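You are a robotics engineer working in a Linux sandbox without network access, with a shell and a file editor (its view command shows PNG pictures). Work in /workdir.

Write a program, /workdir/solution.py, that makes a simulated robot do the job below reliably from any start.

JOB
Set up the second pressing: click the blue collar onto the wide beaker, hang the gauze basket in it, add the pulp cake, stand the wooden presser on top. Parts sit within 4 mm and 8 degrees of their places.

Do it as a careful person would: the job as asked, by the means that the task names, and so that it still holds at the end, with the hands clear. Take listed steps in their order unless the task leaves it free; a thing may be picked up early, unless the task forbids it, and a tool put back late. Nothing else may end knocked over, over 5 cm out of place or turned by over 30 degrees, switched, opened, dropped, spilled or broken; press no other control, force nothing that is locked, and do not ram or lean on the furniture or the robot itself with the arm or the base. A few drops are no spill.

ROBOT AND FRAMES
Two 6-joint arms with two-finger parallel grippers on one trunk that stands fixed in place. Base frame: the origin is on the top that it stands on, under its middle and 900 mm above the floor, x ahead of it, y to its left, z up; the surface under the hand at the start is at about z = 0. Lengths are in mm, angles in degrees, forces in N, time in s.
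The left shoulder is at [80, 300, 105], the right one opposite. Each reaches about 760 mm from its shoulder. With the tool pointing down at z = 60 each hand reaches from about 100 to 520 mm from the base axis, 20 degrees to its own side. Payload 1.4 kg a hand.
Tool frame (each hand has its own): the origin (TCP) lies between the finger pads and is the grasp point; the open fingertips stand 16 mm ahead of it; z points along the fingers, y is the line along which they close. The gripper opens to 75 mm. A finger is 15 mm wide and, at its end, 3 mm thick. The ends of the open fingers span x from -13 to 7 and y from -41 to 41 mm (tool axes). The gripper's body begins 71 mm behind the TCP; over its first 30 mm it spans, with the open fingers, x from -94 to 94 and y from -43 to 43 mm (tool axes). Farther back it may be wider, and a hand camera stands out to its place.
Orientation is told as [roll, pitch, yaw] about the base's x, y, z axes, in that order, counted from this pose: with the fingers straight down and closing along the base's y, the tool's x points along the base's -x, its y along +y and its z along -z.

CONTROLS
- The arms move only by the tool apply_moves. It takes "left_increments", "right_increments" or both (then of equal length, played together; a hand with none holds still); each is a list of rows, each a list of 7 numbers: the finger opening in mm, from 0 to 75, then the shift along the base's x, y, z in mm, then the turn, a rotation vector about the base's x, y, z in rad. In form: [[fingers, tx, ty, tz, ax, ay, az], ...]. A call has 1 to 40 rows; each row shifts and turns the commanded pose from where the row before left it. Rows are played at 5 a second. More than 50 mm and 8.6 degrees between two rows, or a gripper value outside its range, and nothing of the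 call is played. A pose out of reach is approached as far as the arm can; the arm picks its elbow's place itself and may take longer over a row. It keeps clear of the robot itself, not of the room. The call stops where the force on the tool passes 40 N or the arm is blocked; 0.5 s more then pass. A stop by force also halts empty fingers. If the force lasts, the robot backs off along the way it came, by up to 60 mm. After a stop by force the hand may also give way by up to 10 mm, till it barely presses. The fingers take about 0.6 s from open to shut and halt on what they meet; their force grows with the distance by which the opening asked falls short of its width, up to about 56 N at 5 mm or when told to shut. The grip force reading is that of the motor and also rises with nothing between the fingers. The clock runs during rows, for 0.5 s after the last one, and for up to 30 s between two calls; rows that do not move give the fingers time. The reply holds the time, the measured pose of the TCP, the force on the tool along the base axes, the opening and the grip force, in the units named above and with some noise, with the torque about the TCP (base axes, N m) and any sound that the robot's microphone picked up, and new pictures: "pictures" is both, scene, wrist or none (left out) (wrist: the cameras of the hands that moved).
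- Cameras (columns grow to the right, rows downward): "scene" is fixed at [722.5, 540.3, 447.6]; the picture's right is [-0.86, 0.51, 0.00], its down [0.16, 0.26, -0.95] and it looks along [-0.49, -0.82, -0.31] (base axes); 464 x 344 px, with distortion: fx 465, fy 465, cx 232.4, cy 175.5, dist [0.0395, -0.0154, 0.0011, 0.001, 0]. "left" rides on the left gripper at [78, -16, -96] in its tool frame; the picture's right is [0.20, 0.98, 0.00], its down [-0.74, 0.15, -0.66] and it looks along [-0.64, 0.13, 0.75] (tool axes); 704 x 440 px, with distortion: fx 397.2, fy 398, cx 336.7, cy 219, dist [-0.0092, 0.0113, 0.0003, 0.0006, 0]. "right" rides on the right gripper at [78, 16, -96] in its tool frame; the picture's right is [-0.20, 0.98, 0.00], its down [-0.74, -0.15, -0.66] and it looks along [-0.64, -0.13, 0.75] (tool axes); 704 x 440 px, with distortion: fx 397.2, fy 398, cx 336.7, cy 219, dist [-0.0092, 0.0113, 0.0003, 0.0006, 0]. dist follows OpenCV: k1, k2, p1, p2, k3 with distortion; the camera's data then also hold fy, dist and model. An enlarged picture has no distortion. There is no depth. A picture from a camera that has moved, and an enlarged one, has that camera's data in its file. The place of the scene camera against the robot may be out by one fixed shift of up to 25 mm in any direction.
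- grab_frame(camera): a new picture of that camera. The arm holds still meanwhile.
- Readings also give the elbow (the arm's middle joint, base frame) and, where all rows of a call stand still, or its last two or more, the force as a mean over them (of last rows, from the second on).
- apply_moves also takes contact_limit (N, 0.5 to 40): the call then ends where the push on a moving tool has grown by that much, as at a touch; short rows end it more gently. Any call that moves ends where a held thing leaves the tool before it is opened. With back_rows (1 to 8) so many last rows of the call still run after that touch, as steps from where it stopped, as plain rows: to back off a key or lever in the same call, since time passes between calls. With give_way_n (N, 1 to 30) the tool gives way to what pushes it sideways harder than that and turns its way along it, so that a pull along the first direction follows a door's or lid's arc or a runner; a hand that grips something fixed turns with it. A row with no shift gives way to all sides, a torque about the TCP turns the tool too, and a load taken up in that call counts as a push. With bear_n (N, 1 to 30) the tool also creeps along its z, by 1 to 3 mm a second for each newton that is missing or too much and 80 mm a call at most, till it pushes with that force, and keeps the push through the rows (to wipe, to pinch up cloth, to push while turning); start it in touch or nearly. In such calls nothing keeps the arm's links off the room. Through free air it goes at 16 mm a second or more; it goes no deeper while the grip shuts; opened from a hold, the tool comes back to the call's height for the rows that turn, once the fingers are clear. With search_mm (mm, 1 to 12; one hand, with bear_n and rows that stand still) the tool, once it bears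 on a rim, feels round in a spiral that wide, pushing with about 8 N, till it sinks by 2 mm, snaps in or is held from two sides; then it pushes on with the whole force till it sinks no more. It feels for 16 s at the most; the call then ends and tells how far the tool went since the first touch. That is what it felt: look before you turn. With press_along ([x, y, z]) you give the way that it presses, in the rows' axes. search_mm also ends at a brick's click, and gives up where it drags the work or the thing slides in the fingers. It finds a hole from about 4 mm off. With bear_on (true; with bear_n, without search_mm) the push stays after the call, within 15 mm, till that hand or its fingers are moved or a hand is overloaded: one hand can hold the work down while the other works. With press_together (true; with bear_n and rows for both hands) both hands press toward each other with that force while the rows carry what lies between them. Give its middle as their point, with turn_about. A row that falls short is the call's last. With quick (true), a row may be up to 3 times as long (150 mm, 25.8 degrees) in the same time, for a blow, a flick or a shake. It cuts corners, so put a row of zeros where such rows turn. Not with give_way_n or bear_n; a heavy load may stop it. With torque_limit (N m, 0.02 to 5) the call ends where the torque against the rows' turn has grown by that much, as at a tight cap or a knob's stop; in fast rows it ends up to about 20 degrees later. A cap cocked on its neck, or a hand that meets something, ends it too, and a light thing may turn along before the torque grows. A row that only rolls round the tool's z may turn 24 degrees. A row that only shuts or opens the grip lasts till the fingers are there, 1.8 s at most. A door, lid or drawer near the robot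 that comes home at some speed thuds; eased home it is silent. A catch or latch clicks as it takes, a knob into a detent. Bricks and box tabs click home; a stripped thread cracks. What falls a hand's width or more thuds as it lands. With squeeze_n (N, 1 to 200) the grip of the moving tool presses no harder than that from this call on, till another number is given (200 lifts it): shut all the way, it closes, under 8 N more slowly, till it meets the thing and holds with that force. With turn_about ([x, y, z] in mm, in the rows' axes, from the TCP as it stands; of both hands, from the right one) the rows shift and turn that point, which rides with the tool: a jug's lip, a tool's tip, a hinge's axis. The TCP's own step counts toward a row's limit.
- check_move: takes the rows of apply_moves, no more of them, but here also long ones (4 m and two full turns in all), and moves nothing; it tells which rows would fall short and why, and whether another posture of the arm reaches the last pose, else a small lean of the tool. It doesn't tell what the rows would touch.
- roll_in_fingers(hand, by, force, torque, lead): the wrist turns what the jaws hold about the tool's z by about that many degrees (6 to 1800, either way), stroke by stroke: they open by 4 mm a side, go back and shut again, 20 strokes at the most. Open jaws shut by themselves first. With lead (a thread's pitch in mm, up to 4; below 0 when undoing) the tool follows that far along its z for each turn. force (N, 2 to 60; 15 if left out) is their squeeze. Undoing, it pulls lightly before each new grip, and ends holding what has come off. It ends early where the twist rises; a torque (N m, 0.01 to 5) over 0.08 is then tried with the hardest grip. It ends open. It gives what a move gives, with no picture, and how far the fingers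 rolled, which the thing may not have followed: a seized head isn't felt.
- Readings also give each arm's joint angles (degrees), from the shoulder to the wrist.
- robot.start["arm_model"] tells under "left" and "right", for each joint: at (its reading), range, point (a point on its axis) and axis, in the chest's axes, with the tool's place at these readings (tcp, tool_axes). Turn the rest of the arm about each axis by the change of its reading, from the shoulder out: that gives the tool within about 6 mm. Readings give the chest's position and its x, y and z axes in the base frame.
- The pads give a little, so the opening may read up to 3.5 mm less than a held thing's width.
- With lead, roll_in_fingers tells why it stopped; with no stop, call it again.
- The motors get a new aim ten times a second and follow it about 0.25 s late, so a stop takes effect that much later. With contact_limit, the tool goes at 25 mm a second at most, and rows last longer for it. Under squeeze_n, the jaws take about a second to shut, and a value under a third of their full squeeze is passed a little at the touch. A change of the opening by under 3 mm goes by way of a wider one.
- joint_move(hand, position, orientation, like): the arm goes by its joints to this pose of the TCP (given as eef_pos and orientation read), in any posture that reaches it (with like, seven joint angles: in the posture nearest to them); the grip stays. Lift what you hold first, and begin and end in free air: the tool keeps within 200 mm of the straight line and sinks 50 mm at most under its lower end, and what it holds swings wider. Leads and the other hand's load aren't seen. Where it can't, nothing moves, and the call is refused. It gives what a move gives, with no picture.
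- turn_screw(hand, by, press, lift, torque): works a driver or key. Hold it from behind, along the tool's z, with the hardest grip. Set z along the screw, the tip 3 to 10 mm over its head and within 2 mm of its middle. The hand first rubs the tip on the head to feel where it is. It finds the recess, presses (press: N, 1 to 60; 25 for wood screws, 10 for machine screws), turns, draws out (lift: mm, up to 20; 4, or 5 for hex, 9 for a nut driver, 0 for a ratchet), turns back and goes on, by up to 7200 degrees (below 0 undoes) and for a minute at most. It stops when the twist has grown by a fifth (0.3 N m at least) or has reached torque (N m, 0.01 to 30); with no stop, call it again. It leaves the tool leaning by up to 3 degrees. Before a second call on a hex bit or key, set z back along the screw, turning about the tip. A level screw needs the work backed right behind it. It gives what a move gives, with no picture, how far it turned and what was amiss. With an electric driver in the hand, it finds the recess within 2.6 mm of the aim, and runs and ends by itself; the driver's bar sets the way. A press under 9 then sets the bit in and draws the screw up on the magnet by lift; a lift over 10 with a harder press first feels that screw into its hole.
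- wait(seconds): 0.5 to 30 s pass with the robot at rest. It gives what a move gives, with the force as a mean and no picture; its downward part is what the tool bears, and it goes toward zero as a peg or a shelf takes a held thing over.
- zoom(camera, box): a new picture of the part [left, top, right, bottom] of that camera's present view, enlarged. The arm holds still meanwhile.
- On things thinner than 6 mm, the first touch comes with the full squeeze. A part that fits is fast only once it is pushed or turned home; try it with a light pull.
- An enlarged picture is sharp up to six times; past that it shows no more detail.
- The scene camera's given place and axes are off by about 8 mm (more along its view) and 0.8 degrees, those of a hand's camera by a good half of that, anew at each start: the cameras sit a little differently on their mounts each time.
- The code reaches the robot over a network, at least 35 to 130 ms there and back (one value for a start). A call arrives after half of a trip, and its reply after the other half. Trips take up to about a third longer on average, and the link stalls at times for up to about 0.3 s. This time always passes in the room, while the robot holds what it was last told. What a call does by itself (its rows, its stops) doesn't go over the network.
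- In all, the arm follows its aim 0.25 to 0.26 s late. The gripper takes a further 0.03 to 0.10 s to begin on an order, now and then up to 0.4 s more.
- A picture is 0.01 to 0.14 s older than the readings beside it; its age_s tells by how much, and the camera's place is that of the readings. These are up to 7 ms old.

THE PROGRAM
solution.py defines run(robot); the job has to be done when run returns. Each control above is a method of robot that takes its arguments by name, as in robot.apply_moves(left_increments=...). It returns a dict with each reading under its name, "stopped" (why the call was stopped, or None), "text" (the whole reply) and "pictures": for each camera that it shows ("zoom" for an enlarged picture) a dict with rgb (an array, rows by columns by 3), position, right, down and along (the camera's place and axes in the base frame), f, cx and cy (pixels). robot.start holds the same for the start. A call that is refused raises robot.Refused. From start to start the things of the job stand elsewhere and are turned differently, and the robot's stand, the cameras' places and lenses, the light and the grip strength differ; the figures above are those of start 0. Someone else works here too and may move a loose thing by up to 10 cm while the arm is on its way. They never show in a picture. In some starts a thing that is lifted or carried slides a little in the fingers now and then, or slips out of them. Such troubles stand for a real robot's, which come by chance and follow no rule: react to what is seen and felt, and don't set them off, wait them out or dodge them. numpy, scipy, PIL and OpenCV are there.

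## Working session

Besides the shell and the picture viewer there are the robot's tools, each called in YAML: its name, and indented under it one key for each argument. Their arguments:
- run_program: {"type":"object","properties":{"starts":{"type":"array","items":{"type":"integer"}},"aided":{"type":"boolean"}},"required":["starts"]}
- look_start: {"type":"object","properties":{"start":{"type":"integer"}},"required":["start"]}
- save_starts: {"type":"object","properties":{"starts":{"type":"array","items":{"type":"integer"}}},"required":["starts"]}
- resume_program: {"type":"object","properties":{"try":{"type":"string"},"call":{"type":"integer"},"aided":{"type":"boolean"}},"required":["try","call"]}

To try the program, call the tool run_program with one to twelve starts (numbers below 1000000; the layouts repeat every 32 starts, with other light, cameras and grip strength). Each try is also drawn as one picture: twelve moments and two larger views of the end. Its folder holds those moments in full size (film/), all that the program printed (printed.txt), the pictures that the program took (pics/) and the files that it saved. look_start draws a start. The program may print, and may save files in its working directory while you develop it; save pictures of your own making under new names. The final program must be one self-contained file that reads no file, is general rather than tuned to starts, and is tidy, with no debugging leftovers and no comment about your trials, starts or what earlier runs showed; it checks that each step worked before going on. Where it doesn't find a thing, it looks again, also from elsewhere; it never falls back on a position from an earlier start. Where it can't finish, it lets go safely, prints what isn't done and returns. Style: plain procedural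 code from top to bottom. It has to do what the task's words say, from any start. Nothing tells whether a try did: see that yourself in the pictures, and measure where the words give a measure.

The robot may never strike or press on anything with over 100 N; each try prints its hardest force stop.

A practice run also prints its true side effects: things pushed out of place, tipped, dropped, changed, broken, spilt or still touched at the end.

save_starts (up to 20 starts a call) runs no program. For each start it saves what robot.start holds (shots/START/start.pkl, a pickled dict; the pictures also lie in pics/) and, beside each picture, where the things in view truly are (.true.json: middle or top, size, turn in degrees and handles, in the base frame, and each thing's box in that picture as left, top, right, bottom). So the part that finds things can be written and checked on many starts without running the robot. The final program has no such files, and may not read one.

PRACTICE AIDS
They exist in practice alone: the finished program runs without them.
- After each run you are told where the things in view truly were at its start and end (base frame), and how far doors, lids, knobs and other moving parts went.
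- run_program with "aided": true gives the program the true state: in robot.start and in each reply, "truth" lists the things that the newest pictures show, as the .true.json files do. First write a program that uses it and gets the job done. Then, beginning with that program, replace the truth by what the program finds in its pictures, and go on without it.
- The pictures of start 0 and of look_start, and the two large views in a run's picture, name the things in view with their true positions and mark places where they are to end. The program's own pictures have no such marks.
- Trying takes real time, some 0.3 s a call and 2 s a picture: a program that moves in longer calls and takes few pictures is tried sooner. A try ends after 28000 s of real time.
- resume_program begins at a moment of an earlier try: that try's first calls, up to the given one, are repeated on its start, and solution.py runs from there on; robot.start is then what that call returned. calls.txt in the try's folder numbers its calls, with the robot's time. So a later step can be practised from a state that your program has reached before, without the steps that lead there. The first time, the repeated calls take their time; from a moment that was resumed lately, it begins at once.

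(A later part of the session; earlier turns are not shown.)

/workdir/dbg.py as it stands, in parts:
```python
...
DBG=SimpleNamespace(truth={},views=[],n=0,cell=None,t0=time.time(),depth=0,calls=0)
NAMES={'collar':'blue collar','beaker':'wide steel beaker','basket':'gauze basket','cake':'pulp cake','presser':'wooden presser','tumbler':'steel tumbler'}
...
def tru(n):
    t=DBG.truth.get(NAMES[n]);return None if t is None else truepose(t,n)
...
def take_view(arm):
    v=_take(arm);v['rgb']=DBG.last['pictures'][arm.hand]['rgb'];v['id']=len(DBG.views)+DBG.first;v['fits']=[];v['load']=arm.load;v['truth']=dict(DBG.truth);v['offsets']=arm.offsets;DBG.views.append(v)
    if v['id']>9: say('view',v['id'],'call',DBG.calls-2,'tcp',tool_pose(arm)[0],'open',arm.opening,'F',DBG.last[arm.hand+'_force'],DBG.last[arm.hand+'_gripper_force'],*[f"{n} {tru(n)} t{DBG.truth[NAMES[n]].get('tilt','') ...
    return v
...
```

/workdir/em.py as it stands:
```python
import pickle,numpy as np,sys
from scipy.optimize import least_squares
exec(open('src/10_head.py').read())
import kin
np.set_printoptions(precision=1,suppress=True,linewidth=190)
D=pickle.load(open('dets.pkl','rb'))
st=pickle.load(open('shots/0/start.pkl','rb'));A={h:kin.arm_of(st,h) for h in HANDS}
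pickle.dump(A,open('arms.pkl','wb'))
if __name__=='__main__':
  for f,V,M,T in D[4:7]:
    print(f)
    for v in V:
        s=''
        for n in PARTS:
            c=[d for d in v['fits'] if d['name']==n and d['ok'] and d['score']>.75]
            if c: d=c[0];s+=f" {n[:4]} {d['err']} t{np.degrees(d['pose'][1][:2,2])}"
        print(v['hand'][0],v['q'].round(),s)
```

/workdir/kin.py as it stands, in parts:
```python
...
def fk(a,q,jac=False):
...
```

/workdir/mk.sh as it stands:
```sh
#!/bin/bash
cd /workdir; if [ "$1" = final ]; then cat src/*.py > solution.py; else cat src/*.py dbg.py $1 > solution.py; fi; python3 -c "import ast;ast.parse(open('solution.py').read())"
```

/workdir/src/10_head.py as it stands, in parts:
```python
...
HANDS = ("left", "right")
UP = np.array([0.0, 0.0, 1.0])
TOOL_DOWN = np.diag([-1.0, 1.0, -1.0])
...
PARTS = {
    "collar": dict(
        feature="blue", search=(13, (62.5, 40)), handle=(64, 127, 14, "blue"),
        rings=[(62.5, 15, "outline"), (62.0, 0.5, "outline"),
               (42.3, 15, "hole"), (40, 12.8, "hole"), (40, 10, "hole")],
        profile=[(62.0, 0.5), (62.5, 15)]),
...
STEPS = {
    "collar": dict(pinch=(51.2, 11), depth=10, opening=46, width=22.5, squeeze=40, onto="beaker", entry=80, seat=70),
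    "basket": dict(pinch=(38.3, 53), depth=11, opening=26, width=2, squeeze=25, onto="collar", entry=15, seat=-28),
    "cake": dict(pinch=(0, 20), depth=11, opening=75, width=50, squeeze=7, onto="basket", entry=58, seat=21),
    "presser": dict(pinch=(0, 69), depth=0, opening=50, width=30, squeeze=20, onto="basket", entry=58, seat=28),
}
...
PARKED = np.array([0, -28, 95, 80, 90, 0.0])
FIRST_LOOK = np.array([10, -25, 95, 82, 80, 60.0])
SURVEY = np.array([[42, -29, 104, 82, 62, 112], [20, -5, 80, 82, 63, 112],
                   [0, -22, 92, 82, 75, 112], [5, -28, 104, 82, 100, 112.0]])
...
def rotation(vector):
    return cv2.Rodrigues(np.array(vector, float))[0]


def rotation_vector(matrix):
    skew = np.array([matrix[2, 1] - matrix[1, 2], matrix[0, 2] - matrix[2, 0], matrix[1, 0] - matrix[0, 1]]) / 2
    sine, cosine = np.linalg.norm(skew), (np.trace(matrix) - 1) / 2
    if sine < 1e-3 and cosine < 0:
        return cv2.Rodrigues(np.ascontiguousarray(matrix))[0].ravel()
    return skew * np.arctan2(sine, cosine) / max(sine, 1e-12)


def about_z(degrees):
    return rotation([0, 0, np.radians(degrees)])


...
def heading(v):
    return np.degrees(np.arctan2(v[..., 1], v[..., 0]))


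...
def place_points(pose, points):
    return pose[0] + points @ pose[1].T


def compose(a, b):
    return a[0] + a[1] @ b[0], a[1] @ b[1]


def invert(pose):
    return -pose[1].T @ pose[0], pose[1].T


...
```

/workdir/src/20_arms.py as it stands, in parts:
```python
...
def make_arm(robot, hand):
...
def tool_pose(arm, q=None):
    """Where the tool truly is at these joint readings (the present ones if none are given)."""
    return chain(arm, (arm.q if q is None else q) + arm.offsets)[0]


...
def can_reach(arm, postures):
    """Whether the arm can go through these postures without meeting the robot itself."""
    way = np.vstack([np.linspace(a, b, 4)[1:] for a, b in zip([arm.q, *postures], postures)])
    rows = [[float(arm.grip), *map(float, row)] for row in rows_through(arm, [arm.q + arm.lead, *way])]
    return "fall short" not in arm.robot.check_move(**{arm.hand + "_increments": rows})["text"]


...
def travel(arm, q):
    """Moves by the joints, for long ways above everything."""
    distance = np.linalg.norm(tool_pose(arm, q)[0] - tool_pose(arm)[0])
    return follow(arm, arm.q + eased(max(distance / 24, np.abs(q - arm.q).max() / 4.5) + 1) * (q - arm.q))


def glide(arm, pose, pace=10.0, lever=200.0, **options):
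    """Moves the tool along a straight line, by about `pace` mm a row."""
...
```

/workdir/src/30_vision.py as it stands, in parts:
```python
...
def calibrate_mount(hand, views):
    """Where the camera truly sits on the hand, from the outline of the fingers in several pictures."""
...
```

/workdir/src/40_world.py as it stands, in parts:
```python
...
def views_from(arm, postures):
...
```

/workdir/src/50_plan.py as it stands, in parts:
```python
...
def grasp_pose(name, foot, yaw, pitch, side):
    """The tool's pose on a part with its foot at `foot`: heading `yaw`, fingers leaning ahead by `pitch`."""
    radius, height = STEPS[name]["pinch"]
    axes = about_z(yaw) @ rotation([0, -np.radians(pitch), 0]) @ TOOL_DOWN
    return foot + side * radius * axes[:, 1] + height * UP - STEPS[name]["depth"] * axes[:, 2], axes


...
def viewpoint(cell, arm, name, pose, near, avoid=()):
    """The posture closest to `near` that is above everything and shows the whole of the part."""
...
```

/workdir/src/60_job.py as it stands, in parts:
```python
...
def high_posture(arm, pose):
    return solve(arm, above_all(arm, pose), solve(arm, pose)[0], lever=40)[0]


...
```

```bash
cd /workdir && cat > em4.py <<'E'
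from em import *
def model(x,h,q):
    a=A[h];p0,R0,Jm,P=kin.fk(a,q,True)
    t=kin.fk(a,q+x[:6]);return (p0,R0),(t[0]+t[1]@x[9:12],t[1]@rotation(np.radians(x[6:9])))
def res(x,h,V,M,T,sig):
    out=[]
    for v in V:
        if v['hand']!=h: continue
        r,t=model(x*sig,h,v['q']);tool=compose(compose(t,invert(r)),v['read']);m=M[h]
        X=compose(compose(tool,m),invert(v['camera']))
        for n in('collar','beaker','basket'):
            c=[d for d in v['fits'] if d['name']==n and d['ok'] and d['score']>.8]
            if not c or n not in T: continue
            d=c[0];P1=compose(X,d['pose']);piv=PARTS[n]['search'][0]*UP
            e=np.r_[place_points(P1,piv)-place_points(T[n],piv),np.cross(UP,P1[1][:,2])[:2]]
            C=np.linalg.inv(d['information']+np.diag([1e-4,1e-4,1e-4,10,10]))+np.diag([1,1,1,np.radians(.7)**2,np.radians(.7)**2])
            out.append(np.linalg.cholesky(np.linalg.inv(C)).T@e)
    return np.r_[np.concatenate(out),x]
SIG={'J2':[2]*6+[.01]*6,'J2+m':[2]*6+[.4]*3+[.5]*3,'J.4+T3':[.4]*6+[3]*3+[1]*3,'J1+T3':[1]*6+[3]*3+[1]*3,'J2+T2':[2]*6+[2]*3+[1]*3}
tot={k:0 for k in SIG}
for f,V,M,T in D:
    for h in HANDS:
        n=sum(d['name'] in('collar','beaker','basket') and d['ok'] and d['score']>.8 for v in V if v['hand']==h for d in v['fits'])
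        if n<4: continue
        line=f'{f[5:16]} {h[0]} {n}'
        for k,sig in SIG.items():
            sig=np.array(sig);s=least_squares(res,np.zeros(12),args=(h,V,M,T,sig),loss='soft_l1');ev=s.cost+.5*np.linalg.slogdet(s.jac.T@s.jac+1e-3*np.eye(12))[1];tot[k]+=ev;line+=f' {k} {ev:.0f}'
            if k=='J2+T2':
                x=s.x*sig;line+=f' {x[:6]} {x[6:9]}'
                for q in([30,0,110,70,90,0],[30,20,80,75,90,60]):
                    r,t=model(x,h,np.array(q,float));line+=f' dp{t[0]-r[0]} a{np.degrees(np.linalg.norm(rotation_vector(t[1]@r[1].T))):.1f}'
        print(line)
print(tot)
E
python3 em4.py
```

```text
009_start32 r 6 J2 30 J2+m 30 J.4+T3 29 J1+T3 30 J2+T2 31 [-0.7  0.8  0.5  0.6  0.4  4.7] [ 0.3  0.2 -0.1] dp[-5.5 -2.4 -1.2] a5.8 dp[ 0.7 -2.4 -3.9] a5.8
009_start43 l 7 J2 27 J2+m 27 J.4+T3 25 J1+T3 28 J2+T2 30 [-0.5  0.4  0.3  0.1  0.4 -1. ] [-0.5 -0.1 -0.1] dp[ 0.1  4.9 -1. ] a1.1 dp[ 0.2  5.1 -2.5] a1.4
009_start43 r 4 J2 19 J2+m 20 J.4+T3 18 J1+T3 20 J2+T2 22 [ 0.5  0.7 -0.4  0.1  1.2  0.4] [ 0.3 -0.2 -0.7] dp[ 1.7 -0.2 -0.6] a1.8 dp[ 1.5  0.7 -2.7] a1.8
009_start53 r 5 J2 29 J2+m 26 J.4+T3 26 J1+T3 27 J2+T2 29 [-0.7  0.6 -0.1  0.  -1.9  0.1] [-0.3 -1.  -0.2] dp[-0.3  2.9 -1.4] a2.3 dp[ 1.2  0.8 -1.5] a1.3
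009_start56 l 4 J2 19 J2+m 18 J.4+T3 19 J1+T3 19 J2+T2 21 [-0.8  0.6  0.1  1.5  1.1 -1. ] [-0.9  0.4  0.6] dp[-2.3  9.8 -0.9] a3.3 dp[-1.6 10.7 -4.2] a3.4
009_start56 r 7 J2 24 J2+m 24 J.4+T3 27 J1+T3 27 J2+T2 27 [ 0.9  0.2 -0.5  0.5  2.7  2.8] [-0.2  0.1 -0.2] dp[ 0.9 -1.1  1.8] a3.0 dp[ 2.1  0.4 -0.2] a3.0
010_start35 l 8 J2 31 J2+m 31 J.4+T3 30 J1+T3 33 J2+T2 35 [ 0.9 -0.1 -0.3 -0.4  0.7 -0. ] [-0.5 -0.4  0.3] dp[ 1.4 -2.9  1.4] a2.1 dp[-0.4 -4.9  1.8] a1.8
010_start35 r 5 J2 23 J2+m 22 J.4+T3 23 J1+T3 23 J2+T2 24 [-0.7 -0.1  0.7  1.3  0.8  0.4] [0.7 0.5 0.9] dp[-5.2 -8.6 -0.9] a3.5 dp[-3.5 -9.6 -2.7] a3.5
010_start41 r 6 J2 47 J2+m 39 J.4+T3 37 J1+T3 38 J2+T2 40 [-0.9  1.   0.   0.9 -0.9 -0.4] [1.4 0.6 1.3] dp[-2.9 -3.9 -2.9] a3.1 dp[-1.7 -4.7 -5.5] a3.9
010_start44 l 7 J2 37 J2+m 34 J.4+T3 34 J1+T3 35 J2+T2 36 [ 0.1 -0.1  0.5  0.5  1.8  1.3] [-0.4 -0.5 -1.6] dp[-1.4  5.2 -0.2] a3.5 dp[-0.4  5.4 -1.7] a3.8
010_start44 r 4 J2 24 J2+m 24 J.4+T3 33 J1+T3 26 J2+T2 25 [-3.1  0.1  1.   3.2  0.7  1.5] [0.2 0.7 0.6] dp[-10.3 -19.5  -0.5] a7.2 dp[ -3.2 -24.   -4.4] a7.0
010_start47 l 6 J2 35 J2+m 34 J.4+T3 40 J1+T3 37 J2+T2 37 [ 1.4  0.4 -0.4  0.6  4.2 -1.2] [-0.7 -0.1 -0. ] dp[3.5 7.1 0.8] a5.6 dp[-0.2  4.6 -3.2] a5.3
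010_start47 r 6 J2 29 J2+m 31 J.4+T3 35 J1+T3 33 J2+T2 34 [-1.5  0.3  0.   1.5 -2.3 -0.3] [-0.  -0.2 -0.3] dp[-6.5 -3.   0.6] a3.0 dp[-4.  -4.9  0.2] a2.8
010_start54 l 6 J2 55 J2+m 54 J.4+T3 66 J1+T3 57 J2+T2 55 [-4.1 -0.2  1.7  1.9 -4.3  1.8] [-0.6 -0.8 -1.2] dp[-13.5   9.3  -1. ] a8.6 dp[-4.2 15.5 -0.5] a8.6
010_start54 r 7 J2 38 J2+m 37 J.4+T3 39 J1+T3 39 J2+T2 40 [ 1.3  0.5 -1.  -0.1  0.9  3.6] [-0.2 -0.2 -0.3] dp[1.1 7.9 2. ] a2.2 dp[2.1 9.8 1.5] a2.3
010_start62 r 8 J2 33 J2+m 33 J.4+T3 31 J1+T3 34 J2+T2 36 [-0.5  0.6 -0.3  0.8 -0.5 -0.8] [ 0.4  0.2 -0.1] dp[-1.  -2.3  0.4] a1.3 dp[-1.  -2.8 -1.2] a1.6
010_start85 r 5 J2 20 J2+m 20 J.4+T3 18 J1+T3 21 J2+T2 23 [-0.5 -0.2 -0.  -0.1 -1.2  0.3] [0.8 0.3 0.3] dp[-0.3  1.7  1. ] a1.2 dp[0.6 0.8 2.4] a1.5
{'J2': np.float64(520.9999328895856), 'J2+m': np.float64(504.0469314358034), 'J.4+T3': np.float64(529.587985484968), 'J1+T3': np.float64(526.4928171532734), 'J2+T2': np.float64(545.1543188271444)}
```

```bash
cd /workdir && cat > ex11.py <<'E'
def _run(robot):
    cell=SimpleNamespace(arms=[make_arm(robot,h) for h in HANDS],poses={},sightings=[],moves=dict.fromkeys(PARTS,0))
    for arm in cell.arms:
        glide(arm,(tool_pose(arm)[0]+[-30,0,90],rotation([0,-0.26,0])@TOOL_DOWN),20);travel(arm,FIRST_LOOK)
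        own=[take_view(arm)]+views_from(arm,SURVEY);arm.mount=calibrate_mount(arm.hand,own)
    rng=np.random.default_rng(0)
    for n in PARTS:
        if tru(n) is not None: cell.poses[n]=tru(n),about_z(DBG.truth[NAMES[n]]['yaw'])
    for arm in cell.arms:
        for n in('collar','beaker','basket','cake','presser'):
            if n not in cell.poses: continue
            o=cell.poses[n][0]-arm.points[0];r=np.hypot(*o[:2])
            if r>430: continue
            for k in range(5 if n in('collar','beaker','basket') else 3):
                yaw=heading(o)+rng.uniform(-65,65);pitch=rng.uniform(0,20);arm.grip=[46,26,75][k%3]
                g=grasp_pose(n if n in STEPS else 'basket',cell.poses[n][0],yaw,pitch,rng.choice([-1,1]))
                q=viewpoint(cell,arm,n,cell.poses[n],high_posture(arm,g),[np.zeros(6)]*k)
                if can_reach(arm,[q]): travel(arm,q);take_view(arm)
        travel(arm,PARKED)
E
./mk.sh ex11.py
```

```text
(no output)
```

run_program:
  starts: [41,44,54,47]
  aided: true

```text
start 41: the program ran to its end; ended at 167 s after 104 calls; force stops 0; side effects: none; picture: runs/020_start41/film.png
truly, at the start (base frame, mm): wide steel beaker middle [228.0, -185.0, 40.0], turned -90.0 degrees; gauze basket middle [211.0, -354.0, 30.0], turned -94.0 degrees; pulp cake middle [383.0, -283.0, 15.0], turned -88.0 degrees; wooden presser middle [345.0, -155.0, 39.0], turned -90.0 degrees; blue collar middle [135.0, -9.0, 8.0], turned 93.0 degrees; steel saucer middle [383.0, -283.0, 4.0], turned -88.0 degrees; square bowl middle [341.0, 217.0, 32.0], turned -78.0 degrees; steel tumbler middle [344.0, -387.0, 53.0], turned -90.0 degrees; mixer speed dial middle [524.0, -256.0, 89.0], turned to -0.0 degrees (shut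 0.0, open 105.0); square plate middle [296.0, 256.0, 8.0], turned -85.0 degrees; teaspoon middle [500.0, 365.0, 7.0], turned -6.0 degrees; mixer cord middle [497.0, -423.0, 18.0]; chilli paste bowl middle [235.0, 197.0, 18.0], turned -90.0 degrees; mixer grinder middle [628.0, -302.0, 100.0], turned -132.0 degrees; mixer coupler middle [628.0, -302.0, 184.0], turned to -0.0 degrees (shut 0.0, open 360.0); coconut pulp middle [511.0, 60.0, 67.0]
truly, at the end (base frame, mm): wide steel beaker middle [228.0, -185.0, 40.0], turned -90.0 degrees; gauze basket middle [211.0, -354.0, 30.0], turned -94.0 degrees; pulp cake middle [383.0, -283.0, 15.0], turned -88.0 degrees; wooden presser middle [345.0, -155.0, 39.0], turned -90.0 degrees; blue collar middle [135.0, -9.0, 8.0], turned 93.0 degrees; steel tumbler middle [344.0, -387.0, 53.0], turned -90.0 degrees; square bowl middle [341.0, 217.0, 32.0], turned -78.0 degrees; square plate middle [296.0, 256.0, 8.0], turned -85.0 degrees; chilli paste bowl middle [235.0, 197.0, 18.0], turned -90.0 degrees; steel saucer middle [383.0, -283.0, 4.0], turned -88.0 degrees; mixer speed dial middle [524.0, -256.0, 89.0], turned to -0.0 degrees (shut 0.0, open 105.0); peeled garlic clove middle [210.0, -528.0, 8.0]; garlic bowl middle [220.0, -530.0, 12.0], turned -90.0 degrees; peeled garlic clove middle [230.0, -531.0, 8.0]; mixer cord middle [497.0, -423.0, 18.0]; teaspoon middle [500.0, 365.0, 7.0], turned -6.0 degrees
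truly, parts that move: mixer speed dial turns from 0 (shut) to 105 (open) degrees: -0 at the start, -0 to -0 on the way, -0 at the end; mixer coupler turns from 0 (shut) to 360 (open) degrees: -0 at the start, -0 to -0 on the way, -0 at the end; kitchen scale tare button slides from 0 (shut) to 2 (open) mm: -0 at the start, -0 to -0 on the way, -0 at the end; mixer reset button slides from 0 (shut) to 3 (open) mm: -0 at the start, -0 to -0 on the way, -0 at the end
 74.4 F [0.8, 4.6, -2.4] 0.0 beaker [ 228. -185.    0.] t0
view 13 call 32 tcp [132.8  48.2 168.1] open 45.6 F [-0.3, -4.2, 2.5] 0.0 beaker [ 228. -185.    0.] t0
view 14 call 34 tcp [  87.5 -139.4  181.3] open 25.8 F [-0.5, 6.1, -4.0] 0.1 beaker [ 228. -185.    0.] t0
view 15 call 37 tcp [ 86.5 -87.9 154.7] open 46.5 F [1.7, 0.0, 0.3] 0.0 beaker [ 228. -185.    0.] t0
view 16 call 39 tcp [ 126.7 -175.2  159.4] open 26.4 F [-0.5, 2.3, 2.1] 0.0 beaker [ 228. -185.    0.] t0
view 17 call 41 tcp [ 80.7 -64.8 142.6] open 74.9 F [0.7, -3.0, -3.2] 0.1 beaker [ 228. -185.    0.] t0
view 18 call 43 tcp [ 93.1 -81.6 157.5] open 46.1 F [-2.2, -3.1, -2.9] 0.0 beaker [ 228. -185.    0.] t0
view 19 call 45 tcp [  84.  -103.7  159.8] open 26.1 F [1.2, 1.5, 1.6] 0.0 beaker [ 228. -185.    0.] t0
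view 20 call 47 tcp [ 174.2 -165.4  150.1] open 45.9 F [0.8, 2.5, 2.0] 0.1 beaker [ 228. -185.    0.] t0
view 21 call 49 tcp [ 157.7 -193.6  181.2] open 26.1 F [-0.6, 1.4, -1.5] 0.1 beaker [ 228. -185.    0.] t0
view 22 call 51 tcp [ 180.9 -215.4  166.8] open 74.8 F [1.3, -1.5, 0.2] 0.0 beaker [ 228. -185.    0.] t0
view 23 call 53 tcp [ 253.1 -241.8  156.8] open 45.8 F [-2.8, -0.3, -1.9] 0.0 beaker [ 228. -185.    0.] t0
view 24 call 55 tcp [ 174.6 -123.5  169.1] open 25.9 F [2.2, 0.5, 1.8] 0.1 beaker [ 228. -185.    0.] t0
view 25 call 57 tcp [ 170.1 -296.8  146.8] open 46.0 F [1.9, 3.5, 1.4] 0.0 beaker [ 228. -185.    0.] t0
view 26 call 59 tcp [ 232.5 -241.2  146.9] open 25.9 F [-3.5, 1.1, -2.4] 0.1 beaker [ 228. -185.    0.] t0
view 27 call 61 tcp [ 190.5 -277.6  149.8] open 74.8 F [1.2, 1.6, 1.5] 0.1 beaker [ 228. -185.    0.] t0
view 28 call 63 tcp [ 174.7 -255.2  152.2] open 46.1 F [-1.4, -1.2, -3.1] 0.1 beaker [ 228. -185.    0.] t0
view 29 call 65 tcp [ 250.  -275.2  149.6] open 25.8 F [-2.1, 0.5, -2.3] 0.0 beaker [ 228. -185.    0.] t0
view 30 call 67 tcp [ 366.5 -276.7  152.7] open 45.9 F [-4.9, 0.9, -2.1] 0.2 beaker [ 228. -185.    0.] t0
view 31 call 69 tcp [ 364.9 -260.9  150.5] open 25.9 F [4.5, 0.3, 1.9] 0.2 beaker [ 228. -185.    0.] t0
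view 32 call 71 tcp [ 391.  -257.8  146.2] open 75.1 F [-4.5, 0.6, -1.7] 0.1 beaker [ 228. -185.    0.] t0
view 33 call 73 tcp [ 321.8 -129.2  146.3] open 45.8 F [5.5, 1.2, 1.1] 0.1 beaker [ 228. -185.    0.] t0
view 34 call 75 tcp [ 322.9 -143.   153.7] open 25.6 F [-0.4, 0.1, -1.1] 0.0 beaker [ 228. -185.    0.] t0
view 35 call 77 tcp [ 320.2 -161.4  155.7] open 74.9 F [4.2, 1.9, 2.2] 0.0 beaker [ 228. -185.    0.] t0
done 208

start 44: the program ran to its end; ended at 180 s after 104 calls; force stops 0; side effects: none; picture: runs/020_start44/film.png
truly, at the start (base frame, mm): wide steel beaker middle [175.0, -61.0, 40.0], turned 94.0 degrees; gauze basket middle [190.0, -246.0, 30.0], turned -91.0 degrees; pulp cake middle [367.0, -183.0, 15.0], turned -96.0 degrees; wooden presser middle [345.0, -55.0, 39.0], turned -90.0 degrees; blue collar middle [168.0, 128.0, 8.0], turned 171.0 degrees; steel tumbler middle [344.0, -287.0, 53.0], turned -90.0 degrees; square bowl middle [341.0, 317.0, 32.0], turned -78.0 degrees; mixer cord middle [497.0, -323.0, 18.0]; square plate middle [296.0, 356.0, 8.0], turned -85.0 degrees; steel saucer middle [367.0, -183.0, 4.0], turned -96.0 degrees; strainer middle [447.0, 106.0, 76.0], turned -139.0 degrees; coconut pulp middle [511.0, 160.0, 67.0]; chilli paste bowl middle [235.0, 297.0, 18.0], turned -90.0 degrees; steel pot middle [513.0, 161.0, 50.0], turned -90.0 degrees; mixer speed dial middle [524.0, -156.0, 89.0], turned to -0.0 degrees (shut 0.0, open 105.0); teaspoon middle [500.0, 465.0, 7.0], turned -6.0 degrees
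truly, at the end (base frame, mm): wide steel beaker middle [175.0, -61.0, 40.0], turned 94.0 degrees; gauze basket middle [190.0, -246.0, 30.0], turned -91.0 degrees; pulp cake middle [367.0, -183.0, 15.0], turned -96.0 degrees; wooden presser middle [345.0, -55.0, 39.0], turned -90.0 degrees; blue collar middle [168.0, 128.0, 8.0], turned 171.0 degrees; steel tumbler middle [344.0, -287.0, 53.0], turned -90.0 degrees; chilli paste bowl middle [235.0, 297.0, 18.0], turned -90.0 degrees; square bowl middle [341.0, 317.0, 32.0], turned -78.0 degrees; square plate middle [296.0, 356.0, 8.0], turned -85.0 degrees; peeled garlic clove middle [230.0, -431.0, 8.0]; garlic bowl middle [220.0, -430.0, 12.0], turned -90.0 degrees; peeled garlic clove middle [210.0, -428.0, 8.0]; steel saucer middle [367.0, -183.0, 4.0], turned -96.0 degrees; strainer middle [447.0, 106.0, 76.0], turned -139.0 degrees; mixer cord middle [497.0, -323.0, 18.0]; mixer speed dial middle [524.0, -156.0, 89.0], turned to -0.0 degrees (shut 0.0, open 105.0)
truly, parts that move: mixer speed dial turns from 0 (shut) to 105 (open) degrees: -0 at the start, -0 to -0 on the way, -0 at the end; mixer coupler turns from 0 (shut) to 360 (open) degrees: -0 at the start, -0 to -0 on the way, -0 at the end; mixer reset button slides from 0 (shut) to 3 (open) mm: -0 at the start, -0 to -0 on the way, -0 at the end
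.9, -2.1, 1.2] 0.1 beaker [175. -61.   0.] t0
view 12 call 30 tcp [132.4 139.7 152. ] open 75.1 F [0.4, -1.5, 2.0] 0.1 beaker [175. -61.   0.] t0
view 13 call 32 tcp [162.1 195.9 149.8] open 46.0 F [1.6, -2.5, 1.2] 0.0 beaker [175. -61.   0.] t0
view 14 call 34 tcp [157.1  30.2 148.9] open 25.9 F [-1.3, 3.8, -1.9] 0.0 beaker [175. -61.   0.] t0
view 15 call 36 tcp [234.8 -20.2 182.4] open 46.2 F [-2.7, 4.1, -2.8] 0.1 beaker [175. -61.   0.] t0
view 16 call 38 tcp [258.8  -7.7 169.5] open 26.0 F [1.8, -2.2, 2.2] 0.1 beaker [175. -61.   0.] t0
view 17 call 40 tcp [186.2 -24.9 163.4] open 74.7 F [-0.4, 6.0, -3.1] 0.1 beaker [175. -61.   0.] t0
view 18 call 42 tcp [140.4 -27.5 149. ] open 45.7 F [1.0, -4.3, 1.9] 0.0 beaker [175. -61.   0.] t0
view 19 call 44 tcp [223.3  29.2 170. ] open 25.3 F [2.2, -4.6, 2.3] 0.0 beaker [175. -61.   0.] t0
view 20 call 47 tcp [128.2 -66.1 151.8] open 46.5 F [0.9, 0.1, 2.7] 0.1 beaker [175. -61.   0.] t0
view 21 call 49 tcp [ 92.7 -56.1 194.4] open 26.3 F [-0.6, -2.8, -3.2] 0.0 beaker [175. -61.   0.] t0
view 22 call 51 tcp [ 147.5 -118.9  169.8] open 74.8 F [0.0, 1.7, 2.2] 0.0 beaker [175. -61.   0.] t0
view 23 call 53 tcp [ 215.7 -104.6  161.9] open 45.8 F [-2.2, -2.4, -3.2] 0.1 beaker [175. -61.   0.] t0
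view 24 call 55 tcp [ 90.9 -33.4 210.7] open 25.7 F [1.1, -0.6, -2.1] 0.0 beaker [175. -61.   0.] t0
view 25 call 57 tcp [ 153.7 -225.8  151.5] open 46.0 F [0.1, 1.6, 2.4] 0.1 beaker [175. -61.   0.] t0
view 26 call 59 tcp [ 153.3 -137.7  144.4] open 26.0 F [-3.0, -1.6, -3.0] 0.0 beaker [175. -61.   0.] t0
view 27 call 61 tcp [ 156.9 -203.4  166. ] open 74.6 F [-0.9, 1.1, -3.0] 0.0 beaker [175. -61.   0.] t0
view 28 call 63 tcp [ 153.9 -231.4  162.1] open 45.7 F [0.7, 0.3, 2.4] 0.1 beaker [175. -61.   0.] t0
view 29 call 65 tcp [ 175.5 -151.1  149.7] open 25.8 F [-0.1, -3.0, -2.6] 0.0 beaker [175. -61.   0.] t0
view 30 call 67 tcp [ 396.5 -209.2  145.2] open 45.6 F [-4.4, -1.0, -3.4] 0.1 beaker [175. -61.   0.] t0
view 31 call 69 tcp [ 341.8 -167.4  152.1] open 25.5 F [2.8, 1.1, 1.5] 0.0 beaker [175. -61.   0.] t0
view 32 call 71 tcp [ 367.9 -157.   146.5] open 74.7 F [-4.9, -1.5, -3.0] 0.0 beaker [175. -61.   0.] t0
view 33 call 73 tcp [318.4 -40.4 147.8] open 46.0 F [-4.0, -4.0, -3.6] 0.1 beaker [175. -61.   0.] t0
view 34 call 75 tcp [287.5 -19.  148.7] open 26.0 F [-3.1, -4.3, -1.8] 0.1 beaker [175. -61.   0.] t0
view 35 call 77 tcp [311.1 -80.8 141.7] open 74.7 F [3.2, 3.7, 1.4] 0.1 beaker [175. -61.   0.] t0
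done 226

start 54: the program ran to its end; ended at 209 s after 129 calls; force stops 0; side effects: none; picture: runs/020_start54/film.png
truly, at the start (base frame, mm): wide steel beaker middle [180.0, 54.0, 40.0], turned -175.0 degrees; gauze basket middle [142.0, -109.0, 30.0], turned -177.0 degrees; pulp cake middle [324.0, 32.0, 15.0], turned -82.0 degrees; wooden presser middle [345.0, 145.0, 39.0], turned -90.0 degrees; blue collar middle [267.0, 318.0, 8.0], turned 4.0 degrees; strainer middle [447.0, 305.0, 76.0], turned -141.0 degrees; kitchen scale tare button middle [545.0, -264.0, 19.0], slid to -0.0 (shut 0.0, open 2.0); garlic bowl middle [220.0, -230.0, 12.0], turned -90.0 degrees; coconut pulp middle [512.0, 356.0, 67.0]; mixer cord middle [497.0, -123.0, 18.0]; steel tumbler middle [344.0, -87.0, 53.0], turned -90.0 degrees; steel pot middle [513.0, 361.0, 50.0], turned -90.0 degrees; kitchen scale middle [600.0, -350.0, 9.0], turned 180.0 degrees; chilli paste bowl middle [235.0, 497.0, 18.0], turned -90.0 degrees; square bowl middle [341.0, 517.0, 32.0], turned -78.0 degrees; steel saucer middle [324.0, 32.0, 4.0], turned -82.0 degrees
truly, at the end (base frame, mm): wide steel beaker middle [180.0, 54.0, 40.0], turned -175.0 degrees; gauze basket middle [142.0, -109.0, 30.0], turned -177.0 degrees; pulp cake middle [324.0, 32.0, 15.0], turned -82.0 degrees; wooden presser middle [345.0, 145.0, 39.0], turned -90.0 degrees; blue collar middle [267.0, 318.0, 8.0], turned 4.0 degrees; mixer plug middle [260.0, -473.0, 210.0], turned -180.0 degrees; garlic bowl middle [220.0, -230.0, 12.0], turned -90.0 degrees; strainer middle [446.0, 305.0, 76.0], turned -142.0 degrees; chilli paste bowl middle [235.0, 497.0, 18.0], turned -90.0 degrees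; steel tumbler middle [344.0, -87.0, 53.0], turned -90.0 degrees; square bowl middle [341.0, 517.0, 32.0], turned -78.0 degrees; coconut pulp middle [512.0, 356.0, 67.0]; steel pot middle [513.0, 361.0, 50.0], turned -90.0 degrees; square plate middle [296.0, 556.0, 8.0], turned -85.0 degrees; steel saucer middle [324.0, 32.0, 4.0], turned -82.0 degrees; kitchen scale tare button middle [545.0, -264.0, 19.0], slid to -0.0 (shut 0.0, open 2.0)
truly, parts that move: kitchen scale tare button slides from 0 (shut) to 2 (open) mm: -0 at the start, -0 to -0 on the way, -0 at the end; top right counter unit drawer slides from 0 (shut) to 475 (open) mm: 0 at the start, 0 to 0 on the way, 0 at the end; mixer speed dial turns from 0 (shut) to 105 (open) degrees: -0 at the start, -0 to -0 on the way, -0 at the end; mixer coupler turns from 0 (shut) to 360 (open) degrees: -0 at the start, -0 to -0 on the way, -0 at the end; mixer reset button slides from 0 (shut) to 3 (open) mm: -0 at the start, -0 to -0 on the way, -0 at the end; socket switch turns from -8 (shut) to 8 (open) degrees: 8 at the start, 8 to 8 on the way, 8 at the end; second right counter unit drawer slides from 0 (shut) to 475 (open) mm: 0 at the start, 0 to 0 on the way, 0 at the end
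0.5 172.7] open 26.0 F [-0.1, 2.9, -2.0] 0.1 beaker [180.  54.   0.] t0
view 20 call 47 tcp [160.5 -83.5 143.4] open 46.0 F [-1.7, 5.8, -2.6] 0.0 beaker [180.  54.   0.] t0
view 21 call 49 tcp [206.4 -22.8 141.3] open 26.2 F [-0.4, -1.2, 2.0] 0.1 beaker [180.  54.   0.] t0
view 22 call 51 tcp [ 140.6 -106.9  144.6] open 74.9 F [-0.9, 6.8, -3.1] 0.0 beaker [180.  54.   0.] t0
view 23 call 53 tcp [160.3 -94.1 148.3] open 46.1 F [1.5, -6.4, 4.1] 0.0 beaker [180.  54.   0.] t0
view 24 call 55 tcp [254.9 -85.8 140.1] open 26.0 F [0.3, -2.9, 1.8] 0.1 beaker [180.  54.   0.] t0
view 25 call 57 tcp [322.3  16.1 132.2] open 45.8 F [2.5, -2.6, 0.9] 0.0 beaker [180.  54.   0.] t0
view 26 call 59 tcp [300.5  16.1 138.2] open 25.9 F [3.0, -2.8, 0.3] 0.0 beaker [180.  54.   0.] t0
view 27 call 61 tcp [312.4  39.1 141.7] open 74.9 F [4.1, -4.2, 2.4] 0.0 beaker [180.  54.   0.] t0
view 28 call 63 tcp [320.9 116.5 138.7] open 45.9 F [3.0, -3.2, 1.0] 0.0 beaker [180.  54.   0.] t0
view 29 call 65 tcp [329.  203.6 138. ] open 25.9 F [1.9, -2.1, 1.5] 0.0 beaker [180.  54.   0.] t0
view 30 call 67 tcp [317.6 158.9 135.2] open 75.0 F [-3.6, 2.1, -1.5] 0.1 beaker [180.  54.   0.] t0
view 31 call 70 tcp [144.9 107.3 149.3] open 46.1 F [-0.1, -7.1, -3.1] 0.1 beaker [180.  54.   0.] t0
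view 32 call 72 tcp [133.1 102.6 151.5] open 26.5 F [2.0, 4.9, 2.1] 0.0 beaker [180.  54.   0.] t0
view 33 call 74 tcp [138.8  60.5 144. ] open 75.0 F [0.8, 5.0, 1.8] 0.0 beaker [180.  54.   0.] t0
view 34 call 76 tcp [125.5  54.  159.7] open 45.9 F [1.8, 5.0, 1.9] 0.2 beaker [180.  54.   0.] t0
view 35 call 78 tcp [258.1 -12.6 193. ] open 26.1 F [0.4, 4.4, 2.9] 0.0 beaker [180.  54.   0.] t0
view 36 call 80 tcp [ 132.6 -108.6  157.5] open 46.0 F [1.7, 1.7, 1.7] 0.1 beaker [180.  54.   0.] t0
view 37 call 82 tcp [121.  -78.8 159.3] open 26.0 F [-1.9, -3.2, -3.0] 0.1 beaker [180.  54.   0.] t0
view 38 call 84 tcp [ 157.6 -124.5  150.8] open 74.9 F [0.4, 3.1, 2.0] 0.0 beaker [180.  54.   0.] t0
view 39 call 86 tcp [ 175.2 -139.5  160.2] open 46.1 F [0.2, 0.5, -1.5] 0.0 beaker [180.  54.   0.] t0
view 40 call 88 tcp [ 166.3 -146.1  158.8] open 26.1 F [1.1, 2.9, 1.2] 0.0 beaker [180.  54.   0.] t0
view 41 call 90 tcp [360.9  -0.6 149. ] open 45.9 F [-4.9, -4.3, -3.9] 0.0 beaker [180.  54.   0.] t0
view 42 call 92 tcp [323.4   8.7 141.7] open 25.9 F [4.4, 4.4, 2.7] 0.0 beaker [180.  54.   0.] t0
view 43 call 94 tcp [299.6  17.1 153.9] open 74.9 F [-0.7, -0.6, -2.0] 0.1 beaker [180.  54.   0.] t0
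done 259

start 47: the program ran to its end; ended at 202 s after 119 calls; force stops 0; side effects: none; picture: runs/020_start47/film.png
truly, at the start (base frame, mm): wide steel beaker middle [228.0, 15.0, 40.0], turned -90.0 degrees; gauze basket middle [118.0, -148.0, 30.0], turned -39.0 degrees; pulp cake middle [372.0, -74.0, 15.0], turned -94.0 degrees; wooden presser middle [345.0, 45.0, 39.0], turned -90.0 degrees; blue collar middle [302.0, 183.0, 8.0], turned 180.0 degrees; strainer middle [446.0, 206.0, 76.0], turned -140.0 degrees; coconut pulp middle [512.0, 259.0, 67.0]; steel tumbler middle [344.0, -187.0, 53.0], turned -90.0 degrees; steel pot middle [513.0, 261.0, 50.0], turned -90.0 degrees; mixer cord middle [497.0, -223.0, 18.0]; square bowl middle [341.0, 417.0, 32.0], turned -78.0 degrees; kitchen scale tare button middle [545.0, -364.0, 19.0], slid to -0.0 (shut 0.0, open 2.0); garlic bowl middle [220.0, -330.0, 12.0], turned -90.0 degrees; chilli paste bowl middle [235.0, 397.0, 18.0], turned -90.0 degrees; square plate middle [296.0, 456.0, 8.0], turned -85.0 degrees; steel saucer middle [372.0, -74.0, 4.0], turned -94.0 degrees
truly, at the end (base frame, mm): wide steel beaker middle [228.0, 15.0, 40.0], turned -90.0 degrees; gauze basket middle [118.0, -148.0, 30.0], turned -39.0 degrees; pulp cake middle [372.0, -74.0, 15.0], turned -94.0 degrees; wooden presser middle [345.0, 45.0, 39.0], turned -90.0 degrees; blue collar middle [302.0, 183.0, 8.0], turned 180.0 degrees; garlic bowl middle [220.0, -330.0, 12.0], turned -90.0 degrees; steel tumbler middle [344.0, -187.0, 53.0], turned -90.0 degrees; chilli paste bowl middle [235.0, 397.0, 18.0], turned -90.0 degrees; square bowl middle [341.0, 417.0, 32.0], turned -78.0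 degrees; strainer middle [446.0, 206.0, 76.0], turned -140.0 degrees; socket switch middle [182.0, -580.0, 209.0], turned to 8.0 degrees (shut -8.0, open 8.0); square plate middle [296.0, 456.0, 8.0], turned -85.0 degrees; coconut pulp middle [512.0, 259.0, 67.0]; steel pot middle [513.0, 261.0, 50.0], turned -90.0 degrees; mixer cord middle [497.0, -223.0, 18.0]; steel saucer middle [372.0, -74.0, 4.0], turned -94.0 degrees
truly, parts that move: kitchen scale tare button slides from 0 (shut) to 2 (open) mm: -0 at the start, -0 to -0 on the way, -0 at the end; mixer speed dial turns from 0 (shut) to 105 (open) degrees: -0 at the start, -0 to -0 on the way, -0 at the end; top right counter unit drawer slides from 0 (shut) to 475 (open) mm: 0 at the start, 0 to 0 on the way, 0 at the end; mixer reset button slides from 0 (shut) to 3 (open) mm: -0 at the start, -0 to -0 on the way, -0 at the end; socket switch turns from -8 (shut) to 8 (open) degrees: 8 at the start, 8 to 8 on the way, 8 at the end
25.9 F [2.2, -2.7, 2.3] 0.1 beaker [228.  15.   0.] t0
view 17 call 40 tcp [250.7  53.1 159.8] open 74.7 F [-3.9, 2.9, -2.6] 0.1 beaker [228.  15.   0.] t0
view 18 call 42 tcp [249.1  43.7 161.1] open 45.9 F [2.3, -2.8, 1.6] 0.0 beaker [228.  15.   0.] t0
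view 19 call 44 tcp [162.4  -8.5 188.7] open 25.7 F [2.6, -3.5, 2.7] 0.0 beaker [228.  15.   0.] t0
view 20 call 46 tcp [ 77.6 -95.5 152.2] open 45.8 F [-0.2, 6.0, -3.6] 0.1 beaker [228.  15.   0.] t0
view 21 call 48 tcp [135.4 -32.7 144.4] open 26.0 F [1.0, -4.5, 1.0] 0.1 beaker [228.  15.   0.] t0
view 22 call 50 tcp [ 93.1 -76.1 147.9] open 75.0 F [-0.1, 6.3, -4.0] 0.0 beaker [228.  15.   0.] t0
view 23 call 52 tcp [  10.8 -191.8  168.5] open 46.1 F [-0.5, -1.2, 2.4] 0.2 beaker [228.  15.   0.] t0
view 24 call 54 tcp [ 135.7 -109.2  150.5] open 25.8 F [0.9, -6.8, 1.8] 0.0 beaker [228.  15.   0.] t0
view 25 call 56 tcp [315.3  16.2 148.5] open 46.1 F [2.8, -2.8, 0.2] 0.0 beaker [228.  15.   0.] t0
view 26 call 58 tcp [338.1  78.6 143. ] open 25.9 F [3.5, -3.4, 1.5] 0.1 beaker [228.  15.   0.] t0
view 27 call 60 tcp [305.4  70.1 147.3] open 75.1 F [4.4, -3.0, 4.3] 0.1 beaker [228.  15.   0.] t0
view 28 call 63 tcp [249.3 -38.7 171.9] open 46.3 F [-2.3, -3.3, -2.8] 0.0 beaker [228.  15.   0.] t0
view 29 call 65 tcp [180.5  79.7 178.7] open 26.6 F [0.3, -2.2, -0.7] 0.0 beaker [228.  15.   0.] t0
view 30 call 67 tcp [196.5 -23.3 168.1] open 74.9 F [-0.1, 3.3, 2.2] 0.0 beaker [228.  15.   0.] t0
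view 31 call 69 tcp [188.7  55.9 184.8] open 45.9 F [-3.0, -4.3, -4.5] 0.0 beaker [228.  15.   0.] t0
view 32 call 71 tcp [159.6  86.5 189.5] open 26.0 F [-1.0, -5.3, -3.0] 0.1 beaker [228.  15.   0.] t0
view 33 call 73 tcp [  59.6 -115.   169.9] open 46.1 F [2.1, 3.1, 2.1] 0.0 beaker [228.  15.   0.] t0
view 34 call 75 tcp [  74.  -134.3  153.2] open 25.9 F [1.3, -0.1, 1.5] 0.1 beaker [228.  15.   0.] t0
view 35 call 77 tcp [  93.2 -151.   151.3] open 74.9 F [-0.5, 1.5, 1.9] 0.0 beaker [228.  15.   0.] t0
view 36 call 79 tcp [  33.2 -160.2  164.1] open 46.1 F [1.8, -2.9, -2.7] 0.1 beaker [228.  15.   0.] t0
view 37 call 81 tcp [  68.6 -128.5  146.5] open 26.1 F [-0.7, -0.1, 1.2] 0.1 beaker [228.  15.   0.] t0
view 38 call 83 tcp [315.1 -67.8 152. ] open 45.8 F [-2.8, -2.8, -3.8] 0.0 beaker [228.  15.   0.] t0
view 39 call 85 tcp [385.5 -98.3 152.7] open 26.1 F [-5.4, -3.1, -3.1] 0.0 beaker [228.  15.   0.] t0
view 40 call 87 tcp [354.9 -97.  142.3] open 74.7 F [4.0, 2.5, 2.8] 0.2 beaker [228.  15.   0.] t0
done 248
```

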